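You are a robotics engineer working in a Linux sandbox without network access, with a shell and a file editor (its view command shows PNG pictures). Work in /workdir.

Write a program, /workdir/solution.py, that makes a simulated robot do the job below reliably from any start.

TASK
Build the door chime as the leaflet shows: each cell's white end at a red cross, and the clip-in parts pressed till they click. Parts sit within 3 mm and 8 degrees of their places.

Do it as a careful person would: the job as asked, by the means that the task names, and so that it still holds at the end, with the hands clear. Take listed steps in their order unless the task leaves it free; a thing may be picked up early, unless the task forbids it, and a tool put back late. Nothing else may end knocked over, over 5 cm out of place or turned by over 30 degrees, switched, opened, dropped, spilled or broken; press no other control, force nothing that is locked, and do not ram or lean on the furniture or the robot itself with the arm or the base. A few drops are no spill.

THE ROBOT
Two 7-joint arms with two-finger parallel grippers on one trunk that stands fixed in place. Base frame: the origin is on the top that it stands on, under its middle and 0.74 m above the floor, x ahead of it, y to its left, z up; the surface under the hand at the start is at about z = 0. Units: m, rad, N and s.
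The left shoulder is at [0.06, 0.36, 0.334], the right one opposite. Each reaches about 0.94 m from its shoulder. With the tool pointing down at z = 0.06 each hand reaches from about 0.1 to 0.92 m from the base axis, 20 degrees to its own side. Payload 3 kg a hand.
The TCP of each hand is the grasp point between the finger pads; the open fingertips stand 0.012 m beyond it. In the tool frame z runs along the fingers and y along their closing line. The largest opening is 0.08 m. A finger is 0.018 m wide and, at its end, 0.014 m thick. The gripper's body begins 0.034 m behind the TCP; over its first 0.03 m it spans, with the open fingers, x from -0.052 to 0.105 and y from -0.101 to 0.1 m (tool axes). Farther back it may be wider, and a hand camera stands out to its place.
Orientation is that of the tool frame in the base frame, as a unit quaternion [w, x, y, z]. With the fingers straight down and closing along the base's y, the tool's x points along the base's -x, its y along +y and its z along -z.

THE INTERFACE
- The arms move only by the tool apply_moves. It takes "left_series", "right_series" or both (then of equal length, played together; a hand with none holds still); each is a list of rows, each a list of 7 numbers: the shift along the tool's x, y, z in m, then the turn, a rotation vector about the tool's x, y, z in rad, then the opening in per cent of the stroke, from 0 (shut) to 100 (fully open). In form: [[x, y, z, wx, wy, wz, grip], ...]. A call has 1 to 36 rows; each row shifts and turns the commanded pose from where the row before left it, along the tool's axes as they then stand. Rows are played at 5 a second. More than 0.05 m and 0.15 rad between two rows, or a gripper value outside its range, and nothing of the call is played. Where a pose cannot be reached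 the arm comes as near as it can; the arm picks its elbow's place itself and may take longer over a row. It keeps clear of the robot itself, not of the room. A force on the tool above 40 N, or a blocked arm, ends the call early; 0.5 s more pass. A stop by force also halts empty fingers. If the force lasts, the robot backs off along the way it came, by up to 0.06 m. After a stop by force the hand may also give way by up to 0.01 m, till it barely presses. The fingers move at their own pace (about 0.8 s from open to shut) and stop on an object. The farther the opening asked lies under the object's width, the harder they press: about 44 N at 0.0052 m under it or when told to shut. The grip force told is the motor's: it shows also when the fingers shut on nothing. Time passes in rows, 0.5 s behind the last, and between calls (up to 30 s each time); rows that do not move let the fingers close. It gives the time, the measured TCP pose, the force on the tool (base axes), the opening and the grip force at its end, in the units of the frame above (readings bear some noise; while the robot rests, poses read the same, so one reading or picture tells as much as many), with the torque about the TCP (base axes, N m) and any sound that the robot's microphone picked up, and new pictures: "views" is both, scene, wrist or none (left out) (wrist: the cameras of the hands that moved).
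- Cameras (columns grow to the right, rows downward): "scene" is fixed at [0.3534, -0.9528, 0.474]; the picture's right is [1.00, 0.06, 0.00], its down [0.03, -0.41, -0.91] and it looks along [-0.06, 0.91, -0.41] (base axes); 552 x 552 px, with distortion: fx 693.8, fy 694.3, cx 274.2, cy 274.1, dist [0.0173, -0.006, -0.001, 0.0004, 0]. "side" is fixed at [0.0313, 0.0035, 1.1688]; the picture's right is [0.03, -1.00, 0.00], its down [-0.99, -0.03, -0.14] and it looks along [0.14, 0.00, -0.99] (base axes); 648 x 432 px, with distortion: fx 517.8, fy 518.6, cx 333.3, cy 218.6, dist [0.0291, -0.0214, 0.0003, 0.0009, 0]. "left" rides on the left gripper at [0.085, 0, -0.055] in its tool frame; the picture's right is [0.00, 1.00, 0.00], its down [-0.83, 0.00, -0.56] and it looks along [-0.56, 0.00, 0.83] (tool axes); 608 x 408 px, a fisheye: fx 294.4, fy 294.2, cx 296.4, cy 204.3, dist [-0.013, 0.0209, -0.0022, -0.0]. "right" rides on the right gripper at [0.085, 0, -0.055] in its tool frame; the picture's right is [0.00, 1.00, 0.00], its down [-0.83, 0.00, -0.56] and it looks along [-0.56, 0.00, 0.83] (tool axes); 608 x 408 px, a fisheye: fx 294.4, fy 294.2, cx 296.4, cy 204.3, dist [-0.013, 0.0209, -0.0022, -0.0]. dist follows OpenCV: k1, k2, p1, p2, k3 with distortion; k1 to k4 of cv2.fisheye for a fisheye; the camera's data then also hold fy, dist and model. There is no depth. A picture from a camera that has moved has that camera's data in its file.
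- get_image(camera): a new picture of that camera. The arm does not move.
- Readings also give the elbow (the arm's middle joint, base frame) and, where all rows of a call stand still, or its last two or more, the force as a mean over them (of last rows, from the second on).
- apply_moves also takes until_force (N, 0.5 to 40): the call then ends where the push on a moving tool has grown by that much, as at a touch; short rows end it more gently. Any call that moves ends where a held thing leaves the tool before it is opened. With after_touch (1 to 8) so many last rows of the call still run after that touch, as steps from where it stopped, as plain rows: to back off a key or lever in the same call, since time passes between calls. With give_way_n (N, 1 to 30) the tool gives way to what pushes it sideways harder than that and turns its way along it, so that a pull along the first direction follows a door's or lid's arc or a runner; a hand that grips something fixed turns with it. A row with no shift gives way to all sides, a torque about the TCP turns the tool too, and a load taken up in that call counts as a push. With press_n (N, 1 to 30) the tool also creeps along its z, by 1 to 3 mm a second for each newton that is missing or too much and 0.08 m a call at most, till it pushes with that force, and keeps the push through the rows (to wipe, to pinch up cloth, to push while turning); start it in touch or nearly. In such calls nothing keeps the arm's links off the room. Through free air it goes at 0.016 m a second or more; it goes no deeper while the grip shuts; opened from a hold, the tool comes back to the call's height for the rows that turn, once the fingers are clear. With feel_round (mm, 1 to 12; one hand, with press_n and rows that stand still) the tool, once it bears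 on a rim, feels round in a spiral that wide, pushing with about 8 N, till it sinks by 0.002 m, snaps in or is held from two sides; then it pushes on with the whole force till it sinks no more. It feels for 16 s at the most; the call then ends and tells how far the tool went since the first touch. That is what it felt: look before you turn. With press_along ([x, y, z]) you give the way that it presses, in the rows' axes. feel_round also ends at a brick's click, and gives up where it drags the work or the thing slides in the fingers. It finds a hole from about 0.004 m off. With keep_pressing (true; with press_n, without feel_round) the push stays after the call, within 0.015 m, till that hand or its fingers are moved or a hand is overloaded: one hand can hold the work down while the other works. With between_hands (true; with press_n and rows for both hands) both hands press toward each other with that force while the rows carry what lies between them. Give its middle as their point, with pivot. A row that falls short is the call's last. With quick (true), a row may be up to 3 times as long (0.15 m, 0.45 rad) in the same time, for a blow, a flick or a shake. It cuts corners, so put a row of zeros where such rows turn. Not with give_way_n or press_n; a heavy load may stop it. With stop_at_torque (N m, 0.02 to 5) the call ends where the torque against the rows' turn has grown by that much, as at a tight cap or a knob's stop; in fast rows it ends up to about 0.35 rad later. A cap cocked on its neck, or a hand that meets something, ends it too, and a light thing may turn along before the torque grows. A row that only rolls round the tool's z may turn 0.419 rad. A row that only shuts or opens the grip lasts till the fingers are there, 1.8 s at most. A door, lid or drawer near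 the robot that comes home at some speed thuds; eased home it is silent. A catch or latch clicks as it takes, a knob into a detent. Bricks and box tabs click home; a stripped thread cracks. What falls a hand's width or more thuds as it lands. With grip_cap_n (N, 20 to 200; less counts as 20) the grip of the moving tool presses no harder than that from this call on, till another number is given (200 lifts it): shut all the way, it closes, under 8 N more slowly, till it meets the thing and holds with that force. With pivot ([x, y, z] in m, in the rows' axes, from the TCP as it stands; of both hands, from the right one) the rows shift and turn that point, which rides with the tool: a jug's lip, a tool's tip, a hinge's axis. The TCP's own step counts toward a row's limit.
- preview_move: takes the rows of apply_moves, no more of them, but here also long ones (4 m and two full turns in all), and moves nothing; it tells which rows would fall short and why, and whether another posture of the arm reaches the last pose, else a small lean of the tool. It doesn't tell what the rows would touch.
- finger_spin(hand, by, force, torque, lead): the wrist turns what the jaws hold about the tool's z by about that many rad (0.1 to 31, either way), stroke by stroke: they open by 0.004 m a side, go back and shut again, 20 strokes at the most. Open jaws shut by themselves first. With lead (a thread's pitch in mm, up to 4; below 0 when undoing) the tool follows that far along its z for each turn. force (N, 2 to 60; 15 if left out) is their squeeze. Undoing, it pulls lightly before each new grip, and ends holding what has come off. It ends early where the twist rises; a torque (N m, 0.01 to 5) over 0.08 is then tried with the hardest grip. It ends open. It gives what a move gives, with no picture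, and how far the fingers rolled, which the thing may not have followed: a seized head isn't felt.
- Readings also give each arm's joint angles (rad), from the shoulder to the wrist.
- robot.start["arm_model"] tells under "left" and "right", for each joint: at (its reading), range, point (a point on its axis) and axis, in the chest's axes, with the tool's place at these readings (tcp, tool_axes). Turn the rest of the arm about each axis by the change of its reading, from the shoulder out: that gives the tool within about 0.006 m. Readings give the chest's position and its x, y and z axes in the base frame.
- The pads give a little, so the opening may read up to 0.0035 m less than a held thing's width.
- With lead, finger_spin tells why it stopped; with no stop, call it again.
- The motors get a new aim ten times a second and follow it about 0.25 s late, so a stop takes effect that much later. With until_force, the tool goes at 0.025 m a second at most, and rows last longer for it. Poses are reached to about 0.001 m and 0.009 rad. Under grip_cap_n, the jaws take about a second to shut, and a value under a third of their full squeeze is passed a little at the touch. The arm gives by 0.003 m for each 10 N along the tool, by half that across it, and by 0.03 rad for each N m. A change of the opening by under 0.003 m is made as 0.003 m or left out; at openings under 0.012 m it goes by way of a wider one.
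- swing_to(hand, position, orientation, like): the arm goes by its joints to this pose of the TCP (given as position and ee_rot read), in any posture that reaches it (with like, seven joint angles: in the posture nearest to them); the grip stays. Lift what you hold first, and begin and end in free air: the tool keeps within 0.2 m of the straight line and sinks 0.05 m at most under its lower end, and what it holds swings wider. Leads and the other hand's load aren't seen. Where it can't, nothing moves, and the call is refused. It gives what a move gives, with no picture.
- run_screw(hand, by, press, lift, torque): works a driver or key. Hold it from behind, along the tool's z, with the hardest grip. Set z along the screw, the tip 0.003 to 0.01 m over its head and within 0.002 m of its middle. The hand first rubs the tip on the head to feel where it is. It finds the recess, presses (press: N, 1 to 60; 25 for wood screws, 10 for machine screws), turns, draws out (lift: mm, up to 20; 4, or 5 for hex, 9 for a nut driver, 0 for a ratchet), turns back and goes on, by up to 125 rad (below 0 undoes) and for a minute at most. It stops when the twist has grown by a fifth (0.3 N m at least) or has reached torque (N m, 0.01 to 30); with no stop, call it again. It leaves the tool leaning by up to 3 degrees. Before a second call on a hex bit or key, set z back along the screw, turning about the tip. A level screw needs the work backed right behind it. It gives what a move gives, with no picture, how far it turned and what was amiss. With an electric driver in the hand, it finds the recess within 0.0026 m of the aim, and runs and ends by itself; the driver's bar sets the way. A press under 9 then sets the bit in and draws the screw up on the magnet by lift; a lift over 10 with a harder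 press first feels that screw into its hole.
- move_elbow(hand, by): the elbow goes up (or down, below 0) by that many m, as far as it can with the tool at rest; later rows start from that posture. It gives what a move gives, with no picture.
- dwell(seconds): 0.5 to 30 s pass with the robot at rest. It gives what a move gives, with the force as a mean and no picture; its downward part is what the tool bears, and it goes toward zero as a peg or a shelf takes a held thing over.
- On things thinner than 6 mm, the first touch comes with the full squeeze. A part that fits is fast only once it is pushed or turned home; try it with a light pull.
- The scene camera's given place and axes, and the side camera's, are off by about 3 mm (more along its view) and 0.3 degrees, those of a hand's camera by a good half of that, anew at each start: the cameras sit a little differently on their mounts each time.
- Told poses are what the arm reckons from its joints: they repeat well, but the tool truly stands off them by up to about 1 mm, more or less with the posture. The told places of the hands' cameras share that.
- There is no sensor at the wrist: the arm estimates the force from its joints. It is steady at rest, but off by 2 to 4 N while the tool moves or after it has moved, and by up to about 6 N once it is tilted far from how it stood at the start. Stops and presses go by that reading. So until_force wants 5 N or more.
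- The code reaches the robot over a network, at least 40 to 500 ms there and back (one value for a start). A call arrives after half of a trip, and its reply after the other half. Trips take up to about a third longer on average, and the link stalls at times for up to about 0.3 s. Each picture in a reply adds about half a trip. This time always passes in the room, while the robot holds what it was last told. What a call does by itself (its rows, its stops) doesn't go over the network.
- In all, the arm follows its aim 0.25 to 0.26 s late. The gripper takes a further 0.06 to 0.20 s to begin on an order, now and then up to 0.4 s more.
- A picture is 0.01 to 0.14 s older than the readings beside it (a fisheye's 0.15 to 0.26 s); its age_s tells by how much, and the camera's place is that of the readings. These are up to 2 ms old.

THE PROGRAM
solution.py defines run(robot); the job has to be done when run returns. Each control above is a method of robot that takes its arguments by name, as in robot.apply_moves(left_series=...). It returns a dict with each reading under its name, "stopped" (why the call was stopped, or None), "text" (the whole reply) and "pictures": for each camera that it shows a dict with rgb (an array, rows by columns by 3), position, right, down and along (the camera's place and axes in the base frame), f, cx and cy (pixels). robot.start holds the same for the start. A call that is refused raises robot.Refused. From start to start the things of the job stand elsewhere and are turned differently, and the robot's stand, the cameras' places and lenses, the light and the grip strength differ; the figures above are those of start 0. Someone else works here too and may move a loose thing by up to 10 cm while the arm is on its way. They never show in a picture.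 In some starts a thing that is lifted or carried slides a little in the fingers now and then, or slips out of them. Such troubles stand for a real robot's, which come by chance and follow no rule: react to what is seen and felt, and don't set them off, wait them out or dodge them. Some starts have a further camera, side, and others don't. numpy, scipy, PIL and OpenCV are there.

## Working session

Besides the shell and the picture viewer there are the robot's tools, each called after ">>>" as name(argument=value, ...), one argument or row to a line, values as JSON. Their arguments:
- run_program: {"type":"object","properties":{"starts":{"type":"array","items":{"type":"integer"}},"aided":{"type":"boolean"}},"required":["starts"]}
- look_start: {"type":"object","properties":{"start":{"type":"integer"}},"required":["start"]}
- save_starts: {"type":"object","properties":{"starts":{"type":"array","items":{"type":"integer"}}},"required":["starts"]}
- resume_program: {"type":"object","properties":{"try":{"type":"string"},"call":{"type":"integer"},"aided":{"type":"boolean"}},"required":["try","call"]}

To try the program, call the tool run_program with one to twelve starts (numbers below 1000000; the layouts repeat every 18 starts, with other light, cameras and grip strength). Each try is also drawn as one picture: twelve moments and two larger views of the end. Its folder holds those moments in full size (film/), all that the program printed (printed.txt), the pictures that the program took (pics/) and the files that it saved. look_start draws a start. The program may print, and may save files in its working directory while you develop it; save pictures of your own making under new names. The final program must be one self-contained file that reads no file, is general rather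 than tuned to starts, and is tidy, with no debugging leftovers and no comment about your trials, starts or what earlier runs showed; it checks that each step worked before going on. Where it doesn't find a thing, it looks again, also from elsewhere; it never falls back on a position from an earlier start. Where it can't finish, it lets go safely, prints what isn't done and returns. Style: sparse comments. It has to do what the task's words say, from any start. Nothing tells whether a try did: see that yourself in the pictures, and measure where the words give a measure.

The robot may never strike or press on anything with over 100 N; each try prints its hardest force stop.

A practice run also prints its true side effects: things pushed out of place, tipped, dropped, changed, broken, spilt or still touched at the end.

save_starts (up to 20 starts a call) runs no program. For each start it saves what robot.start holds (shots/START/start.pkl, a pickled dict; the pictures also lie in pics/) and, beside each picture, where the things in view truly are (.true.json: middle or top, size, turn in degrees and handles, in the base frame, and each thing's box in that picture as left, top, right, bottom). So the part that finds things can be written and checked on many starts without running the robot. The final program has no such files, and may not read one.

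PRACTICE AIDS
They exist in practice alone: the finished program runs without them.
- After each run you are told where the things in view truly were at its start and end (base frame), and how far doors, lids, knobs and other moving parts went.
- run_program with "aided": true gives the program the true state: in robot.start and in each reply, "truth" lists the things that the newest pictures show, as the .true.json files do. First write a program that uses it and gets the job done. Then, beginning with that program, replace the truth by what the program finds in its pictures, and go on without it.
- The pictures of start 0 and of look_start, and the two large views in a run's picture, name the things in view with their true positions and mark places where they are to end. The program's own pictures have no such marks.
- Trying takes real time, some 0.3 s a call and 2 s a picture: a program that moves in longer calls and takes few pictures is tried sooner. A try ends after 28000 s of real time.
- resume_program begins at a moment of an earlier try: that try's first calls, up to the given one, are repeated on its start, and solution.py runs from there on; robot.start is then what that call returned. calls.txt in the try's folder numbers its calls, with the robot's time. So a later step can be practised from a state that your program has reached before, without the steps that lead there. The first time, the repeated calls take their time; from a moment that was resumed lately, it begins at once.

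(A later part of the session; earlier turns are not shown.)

```bash
cd /workdir; export OMP_NUM_THREADS=1; cat > x.py <<'E'
from dev import *
import glob
import S
for s in (1,4):
    st0=pickle.load(open(f'shots/{s}/start.pkl','rb'))
    V=[loadv(f) for f in sorted(glob.glob(f'runs/015_start{s}/v*.pkl'))]
    for v in V:
        d=v.d; c=Chain(d['side'],st0['arm_model'][d['side']]); fk=c.links(d['angles'])[7]
        print(s,d['side'],'fk->tcp',mm(step_between(fk,d['tcp'])),'fk->tool',mm(step_between(fk,d['tool'])))
    p0=find_plate(V)
    for choice in ('tool','tcp'):
        for side in ('left','right'):
            vs=[v for v in V if v.d['side']==side]
            for v in vs: v.tool=v.d[choice]; v.mount=CAMERA
            p=p0.copy(); p[2,3]=0.007
            m,p=calibrate(vs,p,[]); m,p=calibrate(vs,p,[])
            per=[]
            for v in vs:
                q,qual=fit([v],PLATE,p,[],(3*MM,3*MM,3*MM,1e-4,1e-4,0.02),(3,2,2)); per.append(step_between(p,q)[[0,1,2,5]]*[1e3,1e3,1e3,1/DEG])
            print(s,choice,side,'mount',mm(step_between(CAMERA,m)),'plate',p[:3,3]*1e3, round(np.arctan2(p[1,0],p[0,0])/DEG,2)); print('    ',*np.array(per))
E
python x.py
```

```text
1 left fk->tcp [  0.1   0.1  -0.1 |   0.1   0.0  -0.1] fk->tool [ -1.0  -0.2  -1.0 |  -0.1   0.1  -0.2]
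1 left fk->tcp [ -0.1  -0.4   0.1 |   0.0   0.0  -0.0] fk->tool [ -0.9  -0.5  -0.9 |  -0.2   0.0  -0.0]
1 left fk->tcp [  0.5   0.2   0.3 |  -0.0   0.0   0.1] fk->tool [ -0.5  -0.1  -0.9 |  -0.1  -0.0   0.0]
1 left fk->tcp [  0.4  -0.7   0.1 |  -0.0  -0.1  -0.0] fk->tool [ -0.2  -0.5  -0.9 |  -0.2  -0.1  -0.2]
1 left fk->tcp [ -0.5   0.1  -0.2 |   0.1   0.1  -0.0] fk->tool [ -1.4  -0.0  -0.8 |  -0.1   0.0  -0.0]
1 right fk->tcp [  0.2   0.1  -0.1 |   0.0   0.0  -0.0] fk->tool [  0.6   0.1   0.5 |  -0.1   0.1  -0.2]
1 right fk->tcp [ -0.7   0.7   0.4 |   0.1   0.1  -0.0] fk->tool [  0.0   1.0   1.1 |  -0.0   0.0  -0.1]
1 right fk->tcp [  0.6  -0.3   0.5 |   0.1   0.0  -0.1] fk->tool [  1.3   0.2   1.1 |  -0.1  -0.1  -0.2]
1 right fk->tcp [  0.2   0.1   0.1 |   0.0   0.0   0.0] fk->tool [  0.9   0.2   0.9 |  -0.1  -0.1  -0.1]
1 right fk->tcp [ -0.7   0.0  -0.3 |  -0.1  -0.0   0.0] fk->tool [ -0.3   0.4   0.5 |  -0.0  -0.0   0.0]
1 tool left mount [  1.3   1.7  -0.2 |   0.0  -0.3   0.8] plate [343.83 219.54   6.4 ] -90.79
     [ 0.   -0.01  0.24 -0.01] [ 0.07 -0.09 -0.18  0.04] [ 0.31 -0.18  0.01 -0.14] [-0.11  0.16 -0.23 -0.05] [-0.21  0.03  0.32  0.14]
1 tool right mount [  0.9   0.9   1.7 |   0.0   0.0   0.6] plate [345.   220.25   7.96] -90.57
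     [ 0.17 -1.16  0.12 -0.03] [-0.25 -0.09  0.28  0.24] [ 0.24 -0.01 -0.29 -0.15] [-0.3  -0.08  0.5   0.08] [ 0.14  0.21 -0.37 -0.08]
1 tcp left mount [  1.3   0.3  -0.2 |  -0.0  -0.2   0.2] plate [344.83 219.82   7.08] -90.1
     [ 0.02  0.05  0.24 -0.04] [-0.01 -0.21 -0.02 -0.01] [ 0.41 -0.07  0.24 -0.1 ] [-0.15  0.13 -0.16  0.01] [-0.05 -0.04  0.01  0.06]
1 tcp right mount [  1.0   2.1   1.1 |   0.0   0.1   1.2] plate [344.55 219.93   7.76] -91.14
     [ 0.18 -0.96  0.17  0.02] [-0.44 -0.19  0.18  0.21] [ 0.21  0.08 -0.29 -0.12] [-0.3   0.01  0.31  0.07] [ 0.23  0.14 -0.44 -0.08]
4 left fk->tcp [ -0.3  -0.4   0.1 |   0.0   0.0  -0.1] fk->tool [ -1.9   0.3  -1.0 |  -0.0   0.0  -0.2]
4 left fk->tcp [  0.1  -0.3   0.3 |   0.0  -0.0  -0.2] fk->tool [ -0.9  -0.8  -1.0 |  -0.1  -0.0  -0.2]
4 left fk->tcp [ -0.6  -0.5  -0.0 |  -0.1   0.0  -0.1] fk->tool [ -0.6  -0.7  -1.5 |  -0.1  -0.1  -0.2]
4 left fk->tcp [  0.4   0.5  -0.7 |   0.1   0.1   0.1] fk->tool [  0.5   0.4  -1.9 |  -0.0  -0.0  -0.0]
4 left fk->tcp [ -0.4  -0.2   0.2 |   0.1  -0.0  -0.1] fk->tool [ -0.6  -0.4  -0.5 |  -0.0  -0.1  -0.2]
4 right fk->tcp [  0.6  -0.5  -0.1 |  -0.1   0.1  -0.1] fk->tool [  1.0  -0.8   0.6 |  -0.1   0.0  -0.2]
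4 right fk->tcp [  0.3   0.6   0.5 |   0.1  -0.0   0.1] fk->tool [  0.7   0.3   1.0 |  -0.0  -0.1   0.0]
4 right fk->tcp [  0.0   0.6   0.2 |   0.0  -0.0   0.1] fk->tool [  0.7   0.5   1.0 |  -0.0  -0.2  -0.0]
4 right fk->tcp [ -0.2   0.3  -0.0 |   0.1  -0.0   0.0] fk->tool [  0.4   0.2   0.7 |   0.0  -0.1  -0.0]
4 right fk->tcp [  0.7   0.2   0.3 |  -0.1  -0.0   0.0] fk->tool [  1.3   0.1   1.1 |  -0.0  -0.2  -0.1]
4 tool left mount [ -4.3   0.2   0.5 |  -0.2   0.2  -0.5] plate [344.65  20.23   5.83] -89.48
     [ 0.24 -0.01  0.08 -0.01] [-0.2  -0.12 -0.26 -0.01] [-0.42  0.13 -0.39  0.04] [ 0.02 -0.27 -0.06 -0.03] [0.11 0.37 0.09 0.04]
4 tool right mount [  2.9  -0.2   0.7 |  -0.3   0.0   0.0] plate [345.39  19.67   7.05] -90.13
     [ 0.29  0.09 -0.24  0.06] [-0.47 -0.2  -0.28 -0.11] [ 0.01  0.44 -0.21 -0.16] [ 0.12 -0.02  0.23  0.01] [ 0.02 -0.08 -0.25  0.09]
4 tcp left mount [ -3.7  -0.6   0.9 |  -0.1   0.4  -1.0] plate [345.16  19.77   6.51] -88.9
     [ 0.26 -0.21 -0.12 -0.05] [-0.26  0.23 -0.19 -0.1 ] [-0.5  -0.05 -0.24  0.02] [-0.02 -0.2  -0.06 -0.  ] [ 0.46  0.32  0.08 -0.01]
4 tcp right mount [  2.9  -0.0  -0.1 |  -0.3   0.1   0.2] plate [344.75  19.77   6.87] -90.28
     [ 0.25  0.05 -0.28  0.05] [-0.31 -0.15 -0.04 -0.09] [ 0.    0.35 -0.23 -0.14] [ 0.25 -0.    0.25  0.02] [-0.12 -0.11 -0.32  0.13]
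```

```bash
cd /workdir; export OMP_NUM_THREADS=1; ls runs | tail -16; grep -h "heard" runs/01[234]*/log.txt | sed 's/.*heard: \([^|]*\)|.*/\1/' | sort | uniq -c; grep -l "bar in hand" runs/*/log.txt; for f in $(grep -l "bar in hand" runs/*/log.txt); do ./lg.sh $f | sed -n '/inspect.*bar\|locate/,$p' | grep -v "^ *[0-9.]* *\. " | head -70; done
cat > x.py <<'E'
from dev import *
for s in list(range(0,36,3))+[1000,54321]:
    st=pickle.load(open(f'shots/{s}/start.pkl','rb')); out=[]
    for k in ('left','right'):
        p=st['pictures'][k]; cam=frame(p['position'],Rotation.from_matrix(np.c_[p['right'],p['down'],p['along']]).as_matrix())
        tcp=frame(st[k+'_position'],Rotation.from_quat(np.roll(st[k+'_ee_rot'],-1)).as_matrix())
        out.append(mm(step_between(CAMERA,inverse(tcp)@cam)))
    print(s,*out)
E
python x.py
```

```text
011_start15
011_start16
011_start2
011_start4
011_start5
011_start6
011_start7
011_start9
012_start0
012_start1
012_start2
012_start4
013_start0
014_start0
015_start1
015_start4
     64 None 
     10 snap 
runs/012_start1/log.txt
runs/012_start2/log.txt
 160.2 locate [0.7 0.5 0.9 mm | 0.0 0.0 0.0 deg] 0.993   [v015] l
 163.8 at part (1.1 -0.1 1.1 mm)
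 165.8 width -0.0003
 171.3 hold [-0.5 0.0 -1.6 mm | -0.0 -1.0 0.0 deg] 0.964   [v016] l
 174.8 put [0.0 -0.3 0.3 mm | 0.0 -0.2 0.0 deg]
 176.7 move long resonator left (150.1 779.7 42.0 mm) (-1 -0 -0) -> (150.0 780.0 0.0 mm) (0 0 1) False
 180.1 locate [-0.4 1.3 0.3 mm | -0.1 -0.0 0.4 deg] 0.914   [v017] l
 183.8 at part (-0.9 0.1 -0.4 mm)
 186.2 width 0.0001
 190.1 hold [-0.4 0.1 -1.7 mm | 0.2 -0.1 -0.1 deg] 1   [v018] l
 194.0    touch r12 F [0.9, -0.1, 1.5] z 25.2 w 20.1
 194.0 put [-1.1 0.2 1.9 mm | -0.2 -0.1 0.1 deg]
 196.7 move long resonator left (148.9 780.1 17.0 mm) (0 0 1) -> (268.2 219.8 6.3 mm) (0 0 1) True
 201.9 locate [-1.2 0.2 0.2 mm | -0.1 -0.0 -0.1 deg] 0.925   [v019] l
 205.4 at part (-0.4 0.1 0.4 mm)
 207.3 width 0.0001
 222.1 hold [0.7 0.2 -1.1 mm | -0.0 -0.2 -0.2 deg] 0.888   [v020] l
 222.1 plate [-0.9 1.0 0.1 mm | -0.1 -0.2 0.3 deg] 0.833
 227.3    touch r16 heard: snap | F [-0.4, -0.1, -2.3] z 35.1 w 20.1
 227.3 push 15 [0.3 -0.1 3.5 mm | -0.0 0.2 -0.2 deg] True
 229.5 plate [-1.1 -1.6 0.0 mm | -0.2 -0.2 -0.2 deg] 0.91   [v021] l
 229.5 sits [0.0 0.0 0.5 mm | -0.1 0.8 0.1 deg] 0.84
 241.4 inspect bar mount <bar mount (1 0 0) 1 0.194 0.152 False>   [v022] l
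 241.4 move bar mount left (524.0 345.7 8.0 mm) (1 0 0) -> (181.5 780.0 8.0 mm) (1 0 0) False
 245.2 locate [-0.0 -0.5 0.4 mm | -0.0 0.0 0.1 deg] 0.964   [v023] l
 248.9 at part (0.5 0.2 0.4 mm)
 250.9 width -0.0013
 254.7 hold [-1.9 0.0 -1.2 mm | 0.0 0.9 0.0 deg] 1   [v024] l
 258.4 put [-0.4 0.3 1.4 mm | 0.2 0.2 -0.4 deg]
 260.3 move bar mount left (169.6 780.3 8.0 mm) (1 0 0) -> (170.0 780.0 0.0 mm) (0 0 1) False
 262.6 locate [-2.9 0.1 0.3 mm | -0.0 0.1 0.5 deg] 0.931   [v025] l
 266.2 at part (-0.3 -0.5 -0.6 mm)
 268.2 width -0.0017
 271.5 hold [-0.6 0.0 0.0 mm | 0.0 0.3 0.0 deg] 1   [v026] l
 275.2    touch r11 F [1.2, -1.1, 2.9] z 24.3 w 16.3
 275.2 put [-0.2 0.2 3.5 mm | 0.1 0.3 0.1 deg]
 277.1 move bar mount left (169.7 780.3 11.5 mm) (0 0 1) -> (293.1 163.8 6.4 mm) (0 0 1) True
 280.9 locate [-1.7 0.5 0.8 mm | -0.0 0.0 0.2 deg] 1   [v027] l
 284.4 at part (0.0 -0.2 -0.5 mm)
 286.3 width -0.001
 302.8 hold [2.7 -0.1 -2.9 mm | -0.0 0.4 -0.0 deg] 0.828   [v028] l
 302.8 plate [-0.2 -0.4 -0.3 mm | -0.1 0.1 0.1 deg] 0.91
 307.6    touch r14 F [1.3, -0.1, 1.5] z 33.3 w 15.0
 307.6 push 15 [-0.4 -0.1 9.5 mm | -0.1 -0.0 -0.2 deg] False
 309.2 hold [-4.0 0.3 2.0 mm | -0.0 -1.0 0.0 deg] 1   [v029] l
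 309.2 plate [0.1 -0.1 0.1 mm | -0.1 0.1 -0.1 deg] 0.838
 313.6    touch r12 F [0.7, -0.8, 3.2] z 28.7 w 15.6
 313.6 push 15 [0.3 -0.5 2.8 mm | 0.2 0.1 0.2 deg] False
 316.3    touch r8 heard: snap | F [0.2, -0.9, 2.1] z 27.5 w 15.6
 316.3 push 24 [0.6 -0.2 1.6 mm | -0.4 0.3 0.2 deg] True
 318.6 plate [0.7 -0.1 -0.1 mm | -0.0 0.0 0.1 deg] 0.842   [v030] l
 318.6 sits [0.0 -0.0 1.6 mm | 0.1 1.8 -0.6 deg] 0.6
 332.6 inspect bar mount <bar mount (1 0 0) 0.983 0.257 0.126 False>   [v031] l
 332.6 move bar mount left (417.4 389.5 8.0 mm) (1 0 0) -> (164.2 790.0 8.0 mm) (1 0 0) False
 335.9 locate [0.3 0.2 0.9 mm | -0.0 -0.0 0.1 deg] 1   [v032] l
 339.5 at part (-0.5 0.2 0.5 mm)
 341.4 width -0.0016
 352.3 hold [1.5 0.1 -1.5 mm | -0.0 -0.2 0.0 deg] 1   [v033] l
 355.9 put [0.3 0.4 1.6 mm | 0.1 -0.1 -0.2 deg]
 357.8 move bar mount left (170.3 780.4 8.0 mm) (1 0 0) -> (170.0 780.0 0.0 mm) (0 0 1) False
 366.4 locate [-1.2 -2.9 0.3 mm | -0.1 -0.0 0.1 deg] 0.975   [v034] l
 369.8 at part (0.5 0.0 1.0 mm)
 372.0 width -0.0017
 385.0 hold [0.4 0.1 -1.0 mm | 0.0 0.3 0.0 deg] 0.979   [v035] l
 388.9    touch r12 F [1.5, 0.1, 2.1] z 22.5 w 16.3
 388.9 put [-0.1 0.8 2.8 mm | 0.1 -0.1 0.1 deg]
 390.9 move bar mount left (169.9 780.8 11.5 mm) (0 0 1) -> (293.6 273.5 6.1 mm) (0 0 1) True
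 394.4 locate [-1.6 -1.1 0.5 mm | 0.0 -0.0 0.1 deg] 0.985   [v036] l
 397.9 at part (-0.7 -0.4 0.7 mm)
 400.1 width -0.001
 170.6 locate [0.1 0.7 1.5 mm | -0.1 -0.0 0.5 deg] 0.792   [v016] r
 173.8 at part (-0.3 0.9 -0.2 mm)
 175.7 width 0
 184.3 hold [-0.1 0.4 -0.8 mm | -0.1 0.1 0.2 deg] 0.883   [v017] r
 187.8 put [0.3 -0.7 -0.1 mm | -0.1 -0.1 -0.1 deg]
 189.6 move short resonator left (370.3 399.3 10.1 mm) (0 1 0) -> (490.0 380.0 -0.0 mm) (0 0 1) False
 210.8 locate [-1.5 1.3 0.0 mm | 0.3 0.0 0.0 deg] 0.927   [v018] l
 214.3 at part (-0.1 -0.2 -0.4 mm)
 216.1 width -0.0004
 219.2 hold [-0.1 0.1 -0.6 mm | 0.0 0.6 0.0 deg] 0.987   [v019] l
 222.9    touch r12 F [-0.9, 1.4, 2.1] z 23.9 w 61.6
 222.9 put [-0.7 -0.5 2.0 mm | -0.4 0.0 -0.0 deg]
 224.9 move short resonator left (489.3 379.5 17.0 mm) (0 0 1) -> (372.8 -130.4 7.2 mm) (0 0 1) True
 228.3 locate [0.1 2.0 0.6 mm | 0.0 -0.0 -0.2 deg] 0.934   [v020] l
 231.5 at part (0.5 -0.0 -0.3 mm)
 233.4 width 0
 236.5 hold [0.0 -0.1 -0.4 mm | 0.0 0.1 0.0 deg] 0.913   [v021] l
 236.5 plate [-1.5 2.0 -0.3 mm | -0.2 0.2 0.1 deg] 0.891
 242.1    touch r19 F [-0.5, -1.1, 1.4] z 35.1 w 20.0
 242.1 push 15 [0.4 -0.5 3.0 mm | 0.1 0.0 0.2 deg] False
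 244.7    touch r9 F [-0.5, -2.0, 1.1] z 35.2 w 20.0
 244.7 push 24 [0.5 -0.3 3.1 mm | 0.1 0.0 0.2 deg] False
 247.7    touch r11 heard: snap | F [-0.3, -1.4, 1.4] z 33.5 w 20.0
 247.7 push 33 [0.6 0.5 1.4 mm | -0.1 0.0 0.2 deg] True
 249.7 plate [0.1 -0.4 -0.2 mm | -0.2 0.1 0.2 deg] 0.883   [v022] l
 249.7 sits [-0.0 0.0 0.2 mm | -0.4 -0.4 0.3 deg] 0.718
 252.8 inspect bar mount <bar mount (1 0 0) 1 0.23 0.114 False>   [v023] l
 252.8 move bar mount left (118.7 -116.9 8.6 mm) (1 0 0) -> (500.0 385.8 8.0 mm) (1 0 0) False
 265.4 locate [0.1 -1.5 0.8 mm | -0.0 0.0 0.0 deg] 0.97   [v024] l
 268.6 at part (0.0 0.3 0.9 mm)
 270.5 width -0.0019
 273.9 hold [2.1 -0.1 -1.8 mm | 0.0 -1.6 -0.0 deg] 0.906   [v025] l
 277.7    touch r12 F [-0.9, -0.8, -0.4] z 17.1 w 21.1
 277.7 put [0.7 -0.6 3.2 mm | 0.0 0.0 -0.1 deg]
 279.5 move bar mount left (490.7 379.4 8.0 mm) (1 0 0) -> (490.0 380.0 0.0 mm) (0 0 1) False
 285.9 locate [-3.6 0.5 0.8 mm | -0.0 0.0 -0.5 deg] 0.961   [v026] l
 289.5 at part (-1.0 0.3 0.2 mm)
 291.5 width -0.0017
 304.4 hold [0.1 0.1 -1.4 mm | 0.0 0.2 -0.0 deg] 0.975   [v027] l
 308.0    touch r12 F [1.4, 0.1, 3.5] z 24.3 w 16.3
 308.0 put [0.0 -0.5 3.9 mm | 0.0 -0.1 -0.1 deg]
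 308.0 PRINT the bar mount met something on its way down; trying again
 320.4 hold [-0.0 -0.0 0.2 mm | -0.0 0.2 0.0 deg] 0.864   [v028] l
 323.9    touch r11 F [-0.6, -1.5, 1.5] z 18.7 w 16.3
 323.9 put [-0.8 -0.3 1.2 mm | -0.1 -0.2 0.0 deg]
 333.8 inspect bar mount <bar mount (1 0 0) 0.864 0.186 0.156 False>   [v030] l
 333.8 move bar mount left (488.8 381.6 8.5 mm) (1 0 0) -> (490.0 380.0 0.0 mm) (0 0 1) False
 337.7 locate [-2.1 -0.8 0.6 mm | -0.0 0.1 -0.1 deg] 0.938   [v031] l
 340.9 at part (-0.1 -0.5 0.1 mm)
 342.8 width -0.0017
 355.2 hold [0.8 0.1 -1.3 mm | -0.0 0.2 0.0 deg] 0.954   [v032] l
 358.8    touch r12 F [-0.5, 0.5, 1.7] z 24.2 w 16.3
 358.8 put [0.8 -0.2 5.1 mm | -0.2 0.2 0.1 deg]
 358.8 PRINT the bar mount met something on its way down; trying again
 368.5 hold [-0.3 0.1 0.4 mm | 0.0 0.0 -0.0 deg] 0.917   [v033] l
 371.8 put [0.2 0.7 1.0 mm | 0.2 -0.2 0.0 deg]
 389.0 inspect bar mount <bar mount (1 0 0) 0.938 0.148 0.11 False>   [v035] l
 389.0 move bar mount left (488.8 383.3 8.2 mm) (1 0 0) -> (490.0 380.0 0.0 mm) (0 0 1) False
 403.7 locate [-1.1 -0.4 0.6 mm | -0.0 0.1 0.0 deg] 0.931   [v036] l
 407.1 at part (-0.0 0.4 -0.6 mm)
 409.0 width -0.0016
 415.2 hold [-0.2 0.2 -1.1 mm | -0.0 -0.0 0.0 deg] 0.978   [v037] l
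 418.9    touch r12 F [-0.3, 0.7, 3.0] z 23.3 w 16.3
 418.9 put [0.5 0.9 3.8 mm | 0.0 -0.2 0.2 deg]
 418.9 PRINT the bar mount met something on its way down; trying again
 427.7 hold [0.0 0.0 0.3 mm | -0.0 0.7 0.0 deg] 0.955   [v038] l
 430.9 put [0.1 0.1 0.9 mm | -0.1 -0.1 -0.2 deg]
 448.9 inspect bar mount <bar mount (1 0 0) 0.935 0.141 0.192 False>   [v040] l
 448.9 move bar mount left (336.7 134.0 8.1 mm) (1 0 0) -> (584.2 290.0 8.0 mm) (1 0 0) False
 455.9 locate [1.7 1.5 0.5 mm | -0.0 -0.0 -0.6 deg] 0.943   [v041] l
0 [  0.1  -1.1   0.7 |  -0.1   0.0  -0.1] [  0.3   0.4  -0.9 |  -0.0   0.1  -0.1]
3 [  0.6   0.3   0.4 |  -0.1   0.2  -0.1] [ -0.1  -0.0  -0.8 |  -0.1   0.2  -0.0]
6 [ -0.7   0.5   0.3 |   0.0  -0.0  -0.0] [  0.2  -0.3  -0.4 |   0.0   0.0  -0.0]
9 [  0.9   0.3   0.7 |   0.0   0.1  -0.1] [ -0.6   0.2  -0.9 |  -0.1   0.1  -0.1]
12 [  0.5   0.7   0.5 |   0.1   0.2  -0.1] [ -0.3   0.0  -0.7 |   0.1   0.2  -0.0]
15 [  0.7  -0.5   0.3 |   0.0   0.1   0.1] [  0.0   0.2  -0.6 |  -0.0   0.0   0.1]
18 [ -0.4   0.9   0.9 |  -0.0   0.1   0.0] [ -0.0  -0.3  -0.8 |  -0.0   0.1   0.0]
21 [  0.7   0.5   0.5 |  -0.0   0.2  -0.0] [ -0.4  -0.1  -0.8 |   0.0   0.1   0.1]
24 [  0.3   1.1   0.8 |  -0.0   0.0   0.0] [ -0.3  -0.6  -1.5 |  -0.1   0.0   0.0]
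27 [ -0.9   0.5   0.7 |  -0.0   0.1  -0.0] [  0.7  -0.5  -0.9 |  -0.0   0.1  -0.0]
30 [  0.7  -0.3   0.6 |   0.1   0.1  -0.1] [  0.0   0.4  -0.6 |   0.1   0.1  -0.0]
33 [  0.1   0.9   0.9 |  -0.0   0.1  -0.1] [ -0.3  -0.4  -0.6 |  -0.0   0.1  -0.0]
1000 [ -0.9  -0.5   0.9 |  -0.1   0.1  -0.1] [  0.4   0.0  -1.0 |  -0.0   0.1  -0.1]
54321 [ -0.8  -0.2   0.8 |  -0.0   0.1   0.0] [  0.6  -0.4  -0.7 |   0.0   0.1  -0.0]
```

```bash
cd /workdir; export OMP_NUM_THREADS=1; for f in $(grep -l "bar in hand" runs/*/log.txt); do echo $f; ./lg.sh $f | sed -n '/move .* tone bar/,$p' | grep -v "^ *[0-9.]* *\. " | head -42; done
```

```text
runs/012_start1/log.txt
 436.6 move long tone bar left (449.5 504.8 19.0 mm) (0 0 1) -> (293.1 217.4 17.2 mm) (0 0 1) True
 449.5 locate [-0.7 -1.2 0.0 mm | 0.0 0.0 0.0 deg] 0.981   [v041] l
 454.3 at part (0.2 0.3 -0.5 mm)
 456.4 width -0.0006   [v042] l
 456.4 bar in hand [125.0 -0.0 -0.0 mm | 0.0 0.0 0.0 deg] 0.463
 469.4 plate [-0.0 0.6 0.3 mm | -0.2 -0.2 -0.1 deg] 0.839   [v043] l
 473.9    touch r14 F [-0.2, 0.5, -1.1] z 56.7 w 2.4
 473.9 bar down [0.6 0.1 9.7 mm | -0.2 -0.0 0.0 deg]
 475.5 plate [-0.1 -0.2 1.0 mm | -0.2 -0.2 0.1 deg] 0.831   [v044] l
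 479.2    touch r9 F [1.0, 0.0, -1.4] z 56.9 w 2.4
 479.2 bar down [0.3 0.2 8.8 mm | 0.0 0.0 0.1 deg]
 480.9 plate [-0.4 0.2 -1.1 mm | -0.2 -0.1 0.1 deg] 0.848   [v045] l
 484.9    touch r9 F [1.6, 2.2, 3.2] z 54.1 w 2.4
 484.9 bar down [-0.1 0.7 7.1 mm | -0.2 -0.0 0.0 deg]
 487.1 plate [-0.0 -0.2 0.0 mm | -0.1 -0.1 -0.0 deg] 0.838   [v046] l
 493.1    touch r13 F [0.9, 0.3, 1.8] z 59.6 w 0.0   [v047] l
 493.1 push 15 [-0.2 0.1 3.8 mm | -0.1 0.1 0.0 deg] False
 495.5    touch r7 F [0.7, -0.6, 1.6] z 59.0 w 0.0
 495.5 push 24 [0.7 0.1 3.2 mm | -0.2 -0.0 -0.1 deg] False
 498.6    touch r10 F [0.3, 0.0, 4.3] z 56.2 w 0.0
 498.6 push 33 [-0.2 -0.4 0.4 mm | 0.0 -0.2 -0.1 deg] False
 500.5 plate [-0.4 0.4 0.2 mm | -0.2 0.0 -0.0 deg] 0.829   [v048] l
 500.5 end
runs/012_start2/log.txt
 796.5 move short tone bar left (448.5 156.5 19.0 mm) (0 0 1) -> (345.5 -128.6 17.8 mm) (0 0 1) True
 804.5 locate [0.7 -0.8 0.0 mm | 0.0 0.0 -0.5 deg] 0.973   [v071] l
 809.3 at part (0.3 -0.7 -0.4 mm)
 811.4 width -0.0007   [v072] l
 811.4 bar in hand [124.0 0.3 0.0 mm | 0.0 0.0 0.0 deg] 0.485
 816.9 plate [-1.5 1.3 -0.2 mm | -0.2 0.1 -0.1 deg] 0.799   [v073] l
 821.4 bar down [0.1 -0.6 7.3 mm | 0.2 -0.1 0.3 deg]
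 823.4 plate [-0.2 -0.1 0.0 mm | -0.2 0.1 0.1 deg] 0.862   [v074] l
 829.6    touch r15 F [-0.3, -0.7, 0.6] z 56.2 w 0.0   [v075] l
 829.6 push 15 [1.0 0.0 0.3 mm | 0.2 -0.1 0.3 deg] False
 832.1    touch r7 F [-0.3, -1.1, 0.7] z 56.2 w 0.0
 832.1 push 24 [0.1 0.2 0.3 mm | -0.3 -0.2 -0.2 deg] False
 834.9    touch r9 F [-1.0, 0.6, 3.5] z 56.1 w 0.0
 834.9 push 33 [0.3 0.3 0.2 mm | 0.1 -0.4 0.0 deg] False
 836.7 plate [-0.0 -0.2 -0.1 mm | -0.1 0.1 -0.1 deg] 0.817   [v076] l
 836.7 end
```

```bash
cd /workdir; export OMP_NUM_THREADS=1; cat > x.py <<'E'
from dev import *
ims=[]
for f in ['012_start1/v041','012_start1/v042','012_start1/v043','012_start2/v071','012_start2/v072','012_start2/v073']:
    v=loadv('runs/'+f+'.pkl'); ims.append(draw(v,[],1,gamma=0.9))
save('v/a.png',grid(ims,3))
E
python x.py; head -c 1500 runs/012_start1/calls.txt
```

```text
1 1.8 s apply_moves
2 5.5 s apply_moves
3 7.6 s swing_to
4 10.9 s apply_moves
5 12.9 s apply_moves
6 15.5 s apply_moves
7 17.7 s apply_moves
8 20.4 s swing_to
9 22.8 s swing_to
10 25.1 s apply_moves
11 27.2 s apply_moves
12 29.9 s apply_moves
13 31.9 s apply_moves
14 46.5 s swing_to
15 48.9 s swing_to
16 51.0 s apply_moves
17 58.7 s apply_moves
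18 61.6 s apply_moves
19 65.0 s apply_moves
20 67.3 s swing_to
21 69.4 s swing_to
22 71.9 s swing_to
23 74.7 s swing_to
24 77.1 s swing_to
25 79.9 s swing_to
26 82.8 s swing_to
27 84.9 s swing_to
28 91.8 s apply_moves
29 94.7 s apply_moves
30 97.5 s apply_moves
31 129.4 s apply_moves
32 131.7 s swing_to
33 134.5 s swing_to
34 136.9 s swing_to
35 139.8 s swing_to
36 142.3 s swing_to
37 144.4 s swing_to
38 146.6 s swing_to
39 148.7 s swing_to
40 150.0 s apply_moves
41 153.9 s swing_to
42 156.3 s swing_to
43 158.6 s swing_to
44 160.2 s apply_moves
45 163.8 s apply_moves
46 165.8 s apply_moves
47 171.3 s apply_moves
48 174.8 s apply_moves
49 176.7 s apply_moves
50 180.1 s apply_moves
51 183.8 s apply_moves
52 186.2 s apply_moves
53 190.1 s apply_moves
54 194.0 s apply_moves
55 196.7 s apply_moves
56 201.9 s apply_moves
57 205.4 s apply_moves
58 207.3 s apply_moves
59 209.9 s apply_moves
60 212.1 s swing_to
61 214.3 s swing_to
62 216.4 s swing_to
63 218.6 s swing_to
64 220.7 s swing_to
65 222.1 s apply_moves
66 227.3 s apply_moves
67 229.5 s apply_moves
68 232.7 s apply_moves
69 235.1 s swing_to
70 237.5 s swing_to
71 239.8 s swing_to
72 24
```

View /workdir/v/a.png

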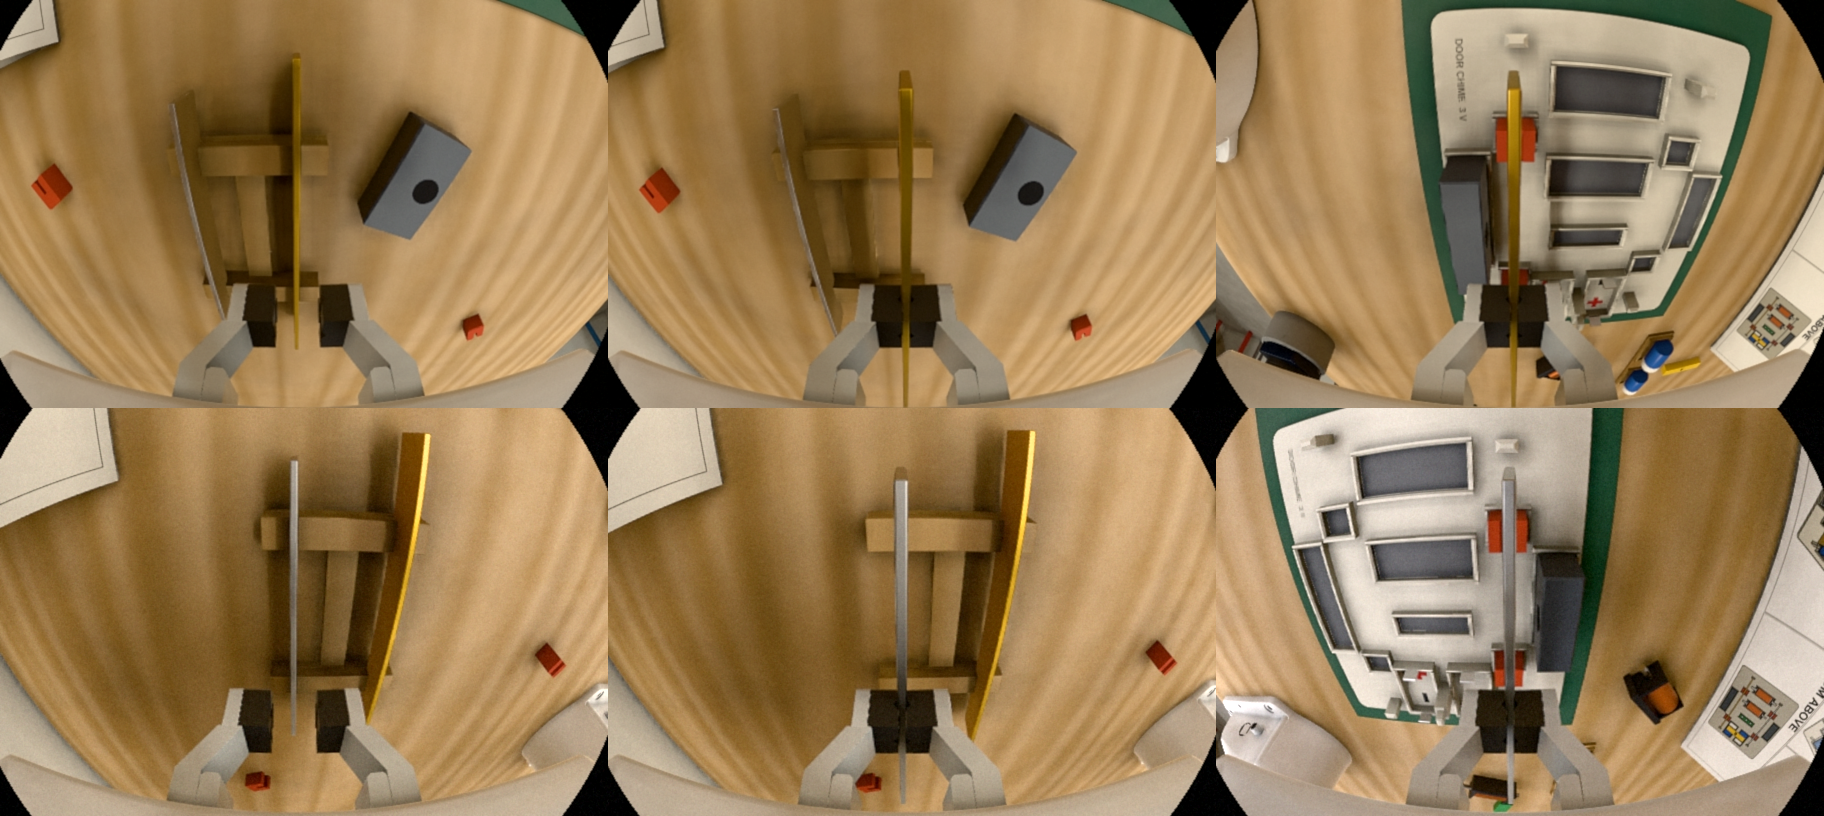

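```bash
cd /workdir; export OMP_NUM_THREADS=1; cat > x.py <<'E'
from dev import *
ims=[]
for f in ['012_start1/v042','012_start1/v043','012_start1/v044','012_start1/v045','012_start2/v072','012_start2/v073']:
    v=loadv('runs/'+f+'.pkl'); n,ih=v.d['held']; k=KINDS[n]; start=v.tool@ih
    p,q=fit([v],k.shape,start,scene_of(v),(2*MM,.5*MM,3*MM,.004,.1,.004),(6,3,2),v.tool[:3,:3])
    print(f,mm(step_between(ih,inverse(v.tool)@p)),q)
    ends=apply(ih,[[s*k.body[0],0,2*k.body[2]] for s in (1,-1)]); end=ends[ends[:,0].argmax()]
    xs=np.arange(-12,12.01,.1)*MM
    pts=end+xs[:,None,None]*EX+np.array([-.6,0,.6])[None,:,None]*MM*EY
    br=v.sample(v.project(apply(v.tool,pts))).mean((1,2)); d=np.log(br[6:])-np.log(br[:-6]); i=d.argmin(); print('   step at %.2f'%(xs[i+3]*1e3),d[i], end*1e3)
    c=v.project(apply(v.tool,end)); o=Outline(v,k.shape,p,scene_of(v),3.0); o.search(p,2)
    ims.append(draw(v,[(o,p)],5,c+[0,10],(60,100),0.8))
save('v/a.png',grid(ims,6))
E
python x.py
```

```text
012_start1/v042 [  0.1   0.1  -4.8 |   0.3   2.8  -0.2] 0.8442622950819673
   step at -1.70 -0.49219513 [75.2  0.   3.5]
012_start1/v043 [ -0.2   0.2  -5.3 |   0.1   1.0  -0.2] 0.8313382379325457
   step at -1.90 -0.41544962 [75.2  0.   3.5]
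012_start1/v044 [ -0.1   0.2  -5.4 |   0.0   0.9  -0.1] 0.7279903321991059
   step at -2.10 -0.37753677 [75.2  0.   3.5]
012_start1/v045 [ -0.4   0.2  -4.9 |   0.0   0.7  -0.2] 0.7239901721549875
   step at 8.80 -0.42798328 [75.2  0.   3.5]
012_start2/v072 [  0.8  -0.1  -3.7 |   0.2  -2.9   0.1] 0.8059701492537313
   step at 0.40 -0.50541687 [75.35  0.    3.6 ]
012_start2/v073 [  1.3  -0.2  -4.4 |   0.1   0.5   0.2] 0.9555555555555556
   step at 8.80 -0.40131903 [75.35  0.    3.6 ]
```

View /workdir/v/a.png

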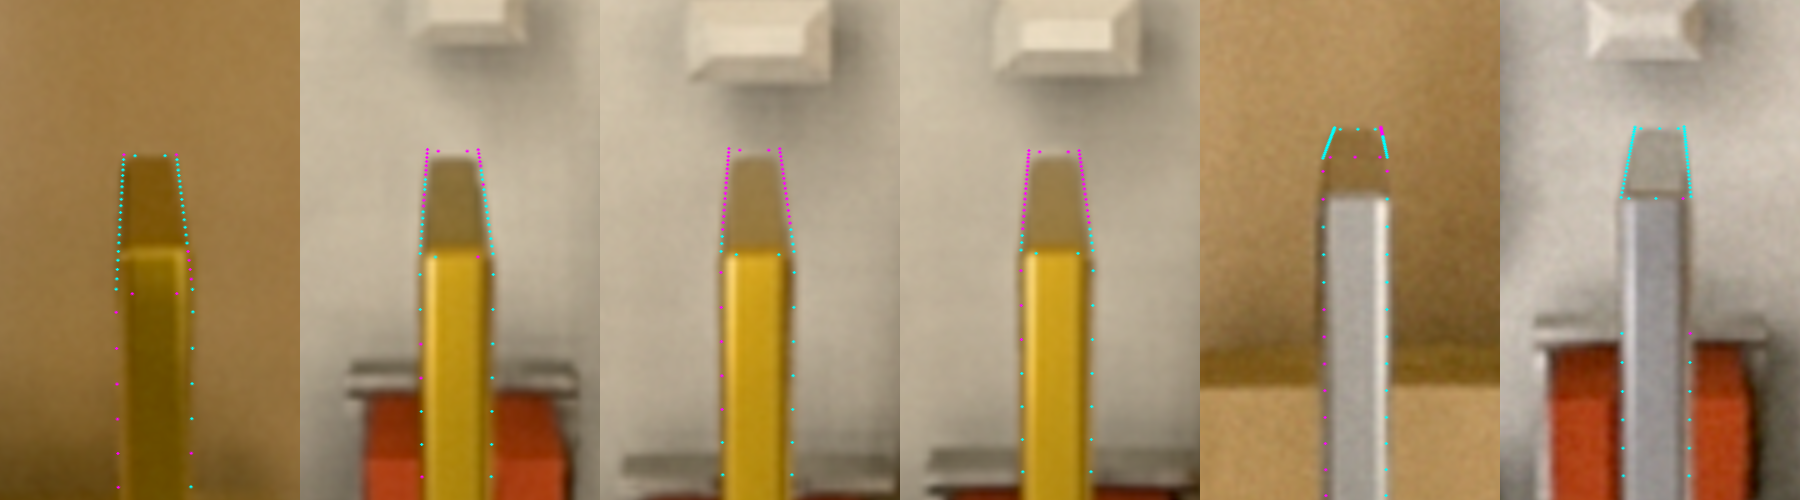

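```bash
cd /workdir; cat > exp/e7.py <<'E'


def run(robot):
    b = Builder(robot); rng = np.random.default_rng(0)
    for arm in b.arms[:1]:
        arm.draw_back()
        home = shifted(arm.pose, (-0.05, 0, -0.12))
        arm.glide(line(arm.pose, home, 0.03))
        for k in range(7):
            goal = shifted(home, np.r_[rng.uniform(-0.02, 0.02, 2), 0.04 * (k % 2)])
            out = []
            arm.play(line(arm.pose, goal, 0.005 if k > 3 else 0.02), **(dict(until_force=7) if k > 3 else {})); out.append(step_between(goal, arm.pose))
            arm.play([arm.pose]); out.append(step_between(goal, arm.pose))
            for _ in range(2):
                arm.play([goal]); out.append(step_between(goal, arm.pose))
            print(*map(_show, out))
E
./build.sh exp/log.py exp/e7.py
```

```text
1972 solution.py
```

>>> run_program(
  starts=[1],
  aided=true,
)

```text
start 1: the program ran to its end; ended at 44 s after 30 calls; force stops 0; side effects: none; picture: runs/016_start1/film.png
truly, at the start (base frame, m): long tone bar middle [0.45, 0.505, 0.019], turned -90.0 degrees; short tone bar middle [0.5, 0.505, 0.019], turned -90.0 degrees; chime cell middle [0.472, 0.003, 0.017], turned 180.0 degrees; chime cell middle [0.472, -0.083, 0.017], turned 180.0 degrees; bar mount middle [0.617, 0.47, 0.008], turned 116.0 degrees; bar mount middle [0.418, 0.39, 0.008], turned 108.0 degrees; bar mount middle [0.526, 0.345, 0.008], turned 12.0 degrees; bar mount middle [0.268, 0.639, 0.008], turned -66.0 degrees; long resonator middle [0.272, 0.53, 0.01], turned -141.0 degrees; short resonator middle [0.388, 0.467, 0.01], turned -111.0 degrees; striker coil middle [0.407, -0.128, 0.012], turned -13.0 degrees; striker coil middle [0.351, 0.005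, 0.012], turned -35.0 degrees; terminal block middle [0.21, -0.228, 0.007], turned -37.0 degrees; cell strap middle [0.555, -0.081, 0.006], turned -86.0 degrees; door chime leaflet middle [0.679, 0.173, 0.133], turned -89.0 degrees; chime back plate middle [0.345, 0.22, 0.022], turned -90.0 degrees
truly, at the end (base frame, m): long tone bar middle [0.45, 0.505, 0.019], turned -90.0 degrees; short tone bar middle [0.5, 0.505, 0.019], turned -90.0 degrees; chime cell middle [0.472, 0.003, 0.017], turned 180.0 degrees; chime cell middle [0.472, -0.083, 0.017], turned 180.0 degrees; bar mount middle [0.617, 0.47, 0.008], turned 116.0 degrees; bar mount middle [0.418, 0.39, 0.008], turned 108.0 degrees; bar mount middle [0.526, 0.345, 0.008], turned 12.0 degrees; bar mount middle [0.268, 0.639, 0.008], turned -66.0 degrees; long resonator middle [0.272, 0.53, 0.01], turned -141.0 degrees; short resonator middle [0.388, 0.467, 0.01], turned -111.0 degrees; striker coil middle [0.407, -0.128, 0.012], turned -13.0 degrees; striker coil middle [0.351, 0.005, 0.012], turned -35.0 degrees; terminal block middle [0.21, -0.228, 0.007], turned -37.0 degrees; cell strap middle [0.555, -0.081, 0.006], turned -86.0 degrees; door chime leaflet middle [0.679, 0.173, 0.133], turned -89.0 degrees; chime back plate middle [0.345, 0.22, 0.022], turned -90.0 degrees
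[0.3 -0.3 0.0 mm | 0.0 0.1 0.0 deg] [0.3 0.0 0.0 mm | 0.0 0.1 0.0 deg] [0.3 0.0 0.0 mm | 0.0 0.1 0.0 deg] [0.3 0.0 0.0 mm | 0.0 0.1 0.0 deg]
[-0.7 0.0 -0.3 mm | 0.1 -0.1 0.0 deg] [-0.5 0.0 -0.5 mm | 0.0 -0.1 0.0 deg] [-0.5 0.0 -0.5 mm | 0.1 -0.1 0.0 deg] [0.4 -0.5 0.7 mm | 0.1 -0.1 0.0 deg]
[-0.2 1.1 -0.6 mm | -0.1 0.1 -0.0 deg] [-0.4 0.6 -0.2 mm | -0.1 0.1 -0.0 deg] [0.1 -0.5 -0.3 mm | -0.1 0.1 -0.0 deg] [0.1 -0.0 0.8 mm | 0.0 0.0 0.0 deg]
[-0.3 0.2 -0.6 mm | 0.0 -0.1 0.0 deg] [-0.2 0.2 -0.6 mm | 0.0 -0.1 0.0 deg] [-0.1 0.3 0.5 mm | 0.0 -0.1 0.0 deg] [-0.1 0.2 -0.9 mm | 0.0 -0.1 0.0 deg]
[0.3 -0.4 0.7 mm | 0.0 -0.1 0.0 deg] [0.2 -0.6 0.8 mm | 0.0 -0.1 0.0 deg] [0.6 0.4 -0.1 mm | 0.0 -0.1 0.0 deg] [-0.7 -0.4 -0.1 mm | 0.2 0.5 0.0 deg]
[0.3 -0.1 0.1 mm | 0.0 -0.1 0.0 deg] [0.5 -0.1 0.0 mm | 0.0 -0.1 0.0 deg] [-0.4 0.4 0.0 mm | 0.0 -0.1 0.0 deg] [0.8 -0.0 0.0 mm | -0.5 0.1 -0.0 deg]
[-0.5 0.1 0.1 mm | 0.0 0.0 0.0 deg] [-0.5 0.1 0.4 mm | 0.0 0.0 0.0 deg] [0.4 -0.4 0.4 mm | 0.0 0.0 0.0 deg] [-0.3 1.0 -0.7 mm | 0.0 0.0 0.0 deg]
```

```bash
cd /workdir; cp -r src src_bak1; python - <<'E'
import re
def sub(f,a,b,n=1):
    s=open(f).read(); assert s.count(a)>=1,(f,a); open(f,'w').write(s.replace(a,b) if n==0 else s.replace(a,b,n))
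f='src/b_models.py'
sub(f,'PLATE_TOP = 6.8 * MM','PLATE_TOP = 7 * MM')
sub(f,'(-6.8, -5)','(-7, -5)')
sub(f,'''first; seat_grip: the closing axis and the height of the grasp point for putting it in."""

    def __init__(self, name, prisms, paint, body, rests, seat_grip, reversible=True, let_go=0.0):
        self.name, self.shape, self.paint = name, Shape(prisms), PAINTS.index(paint)''','''first; seat_grip: the closing axis and the height of the grasp point for putting it in; let_go: how far above
    its seat it is released."""

    def __init__(self, name, prisms, paint, body, rests, seat_grip, reversible=True, clips=True, let_go=0.0):
        self.name, self.shape, self.paint, self.clips = name, Shape(prisms), PAINTS.index(paint), clips''')
sub(f,'(1, 30), let_go=6)','(1, 30), clips=False, let_go=6)')
sub(f,'reversible=False)','reversible=False, clips=False)')
f='src/c_view.py'
sub(f,'''    def __init__(self, picture, opening, mount):''','''    def __init__(self, picture, tool, opening, mount):''')
sub(f,'''        axes = Rotation.from_matrix(np.c_[picture["right"], picture["down"], picture["along"]]).as_matrix()
        self.tool = frame(picture["position"], axes) @ inverse(CAMERA)
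        self.hand, self.mount = hand_shape(opening), mount''','''        self.tool, self.hand, self.mount = tool, hand_shape(opening), mount''')
s=open(f).read(); i=s.index('def calibrate')
s=s[:i]+'''def calibrate(views, plate, others):
    """Fits the camera's place on its hand, and the plate's place and turn, to views of the plate from several sides."""
    mount, moved = views[0].mount, np.zeros(9)
    sigma = np.array([5 * MM, 5 * MM, FIXED, FIXED, FIXED, 0.05] + 3 * [2 * MM])

    def misfits(step):
        for view in views:
            view.mount = shifted(mount, (moved + step)[6:])
        return np.concatenate([outline.misfit(nudged(plate, (moved + step)[:6])) for outline in outlines])

    for reach in (8, 5, 3, 2):
        outlines = [Outline(view, PLATE, nudged(plate, moved[:6]), others, 8.0) for view in views]
        for outline in outlines:
            outline.search(nudged(plate, moved[:6]), reach)
        moved = moved + robust_step(misfits, 9, np.concatenate([outline.strength for outline in outlines]), reach / 2, -moved, sigma)
        misfits(np.zeros(9))
    return views[0].mount, nudged(plate, moved[:6])


def bar_end(view, kind, pose):
    """How far along the tool's x a held bar's end lies beyond where the pose has it; None if no end shows."""
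    ends = apply(inverse(view.tool) @ pose, np.outer((1, -1), kind.body[0] * EX) + 2 * kind.centre)
    offsets = np.arange(-14, 14, 0.1) * MM
    points = ends[ends[:, 0].argmax()] + offsets[:, None, None] * EX + np.outer((-0.5, 0, 0.5), EY) * MM
    tones = tone(view.sample(view.project(apply(view.tool, points))).mean(1))
    change = np.linalg.norm(tones[6:] - tones[:-6], axis=1)
    first = np.argmax(change > max(0.3 * change.max(), 0.1))
    return offsets[first + 3 + change[first:first + 6].argmax()] if change.max() > 0.1 and first else None
'''
s=s.replace('''# ---------------------------------------------------------------- pictures
''','''# ---------------------------------------------------------------- pictures

FIXED = 1e-6

''')
open(f,'w').write(s)
sub('src/c_wfind.py','ON_TABLE = (8 * MM, 8 * MM, 0.7 * MM, 0.003, 0.003, 0.2)','ON_TABLE = (8 * MM, 8 * MM, FIXED, FIXED, FIXED, 0.2)')
sub('src/c_xchart.py','[], (0.01, 0.01, 1e-4, 1e-3, 1e-3, 0.05))','[], ON_TABLE, (8, 4, 2))')
sub('src/f_move.py','View(reply["pictures"][self.side], self.width, self.mount)','View(reply["pictures"][self.side], self.pose, self.width, self.mount)')
E
export OMP_NUM_THREADS=1; cat > x.py <<'E'
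from dev import *
import glob
for f in ['012_start1/v042','012_start1/v043','012_start1/v044','012_start1/v045','012_start1/v046','012_start2/v072','012_start2/v073','012_start2/v074']:
    v=loadv('runs/'+f+'.pkl')
    if v.d['held']: n,ih=v.d['held']
    k=KINDS[n]; print(f,bool(v.d['held']),[ (lambda e: e and round(e*1e3+d,2))(bar_end(v,k,v.tool@frame(d*MM*EX)@ih)) for d in (-8,0,8)])
for s in (1,4):
    V=[loadv(f) for f in sorted(glob.glob(f'runs/015_start{s}/v*.pkl'))]
    for v in V: v.tool=v.d['tcp']; v.mount=CAMERA
    p0=find_plate(V); print(p0[:3,3]*1e3)
    for side in ('left','right'):
        all_=[v for v in V if v.d['side']==side]; vs=all_[:3]
        m,p=calibrate(vs,p0,[]); per=[]
        for v in all_:
            v.mount=m; q,qual=fit([v],PLATE,p,[],(3*MM,3*MM,.7*MM,FIXED,FIXED,0.02),(3,2,2)); per.append(np.r_[step_between(p,q)[[0,1,2,5]]*[1e3,1e3,1e3,1/DEG]])
        print(s,side,'mount',mm(step_between(CAMERA,m)),'plate',p[:3,3]*1e3, round(np.arctan2(p[1,0],p[0,0])/DEG,2)); print('    ',*np.array(per))
E
python x.py
```

```text
012_start1/v042 True [np.float64(-2.3), np.float64(-2.3), np.float64(-2.3)]
012_start1/v043 True [np.float64(-1.7), np.float64(-1.7), np.float64(-1.6)]
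012_start1/v044 True [np.float64(-1.7), np.float64(-1.7), np.float64(-1.7)]
012_start1/v045 True [np.float64(-1.6), np.float64(-1.6), np.float64(-1.6)]
012_start1/v046 False [np.float64(-12.1), np.float64(-12.1), np.float64(4.8)]
012_start2/v072 True [np.float64(0.5), np.float64(0.5), np.float64(0.5)]
012_start2/v073 True [np.float64(0.2), np.float64(0.2), np.float64(0.2)]
012_start2/v074 False [np.float64(-16.7), np.float64(-9.4), np.float64(-5.4)]
[344.2  220.24   7.  ]
1 left mount [  0.6  -0.2  -0.4 |   0.0   0.0   0.0] plate [345.03 219.89   7.  ] -89.95
     [0.07 0.02 0.04 0.01] [-0.11 -0.07 -0.13  0.04] [ 0.08  0.07  0.1  -0.04] [-0.56  0.44 -0.22  0.05] [-0.21  0.12 -0.16  0.1 ]
1 right mount [  1.1  -0.0   2.4 |   0.0   0.0   0.0] plate [344.33 219.57   7.  ] -89.91
     [ 0.2  -0.16 -0.13  0.  ] [-0.7   0.12  0.05  0.19] [ 0.22  0.03 -0.4  -0.12] [-0.27  0.71  0.08  0.07] [ 0.61  0.75 -0.83 -0.26]
[346.75  20.43   7.  ]
4 left mount [ -2.2   1.5   1.0 |   0.0   0.0   0.0] plate [344.95  19.41   7.  ] -89.91
     [ 0.04 -0.1   0.05  0.03] [-0.11  0.09  0.04 -0.09] [ 0.09  0.01 -0.03  0.06] [ 0.09 -0.76 -0.11  0.05] [0.76 0.41 0.26 0.15]
4 right mount [  3.2   0.5   0.0 |   0.0   0.0   0.0] plate [344.63  19.84   7.  ] -90.04
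     [ 0.32  0.08 -0.28  0.11] [-0.32 -0.23  0.02 -0.07] [ 0.14  0.2  -0.09 -0.09] [ 0.46 -0.32  0.37  0.08] [-0.2  -0.41 -0.32  0.28]
```

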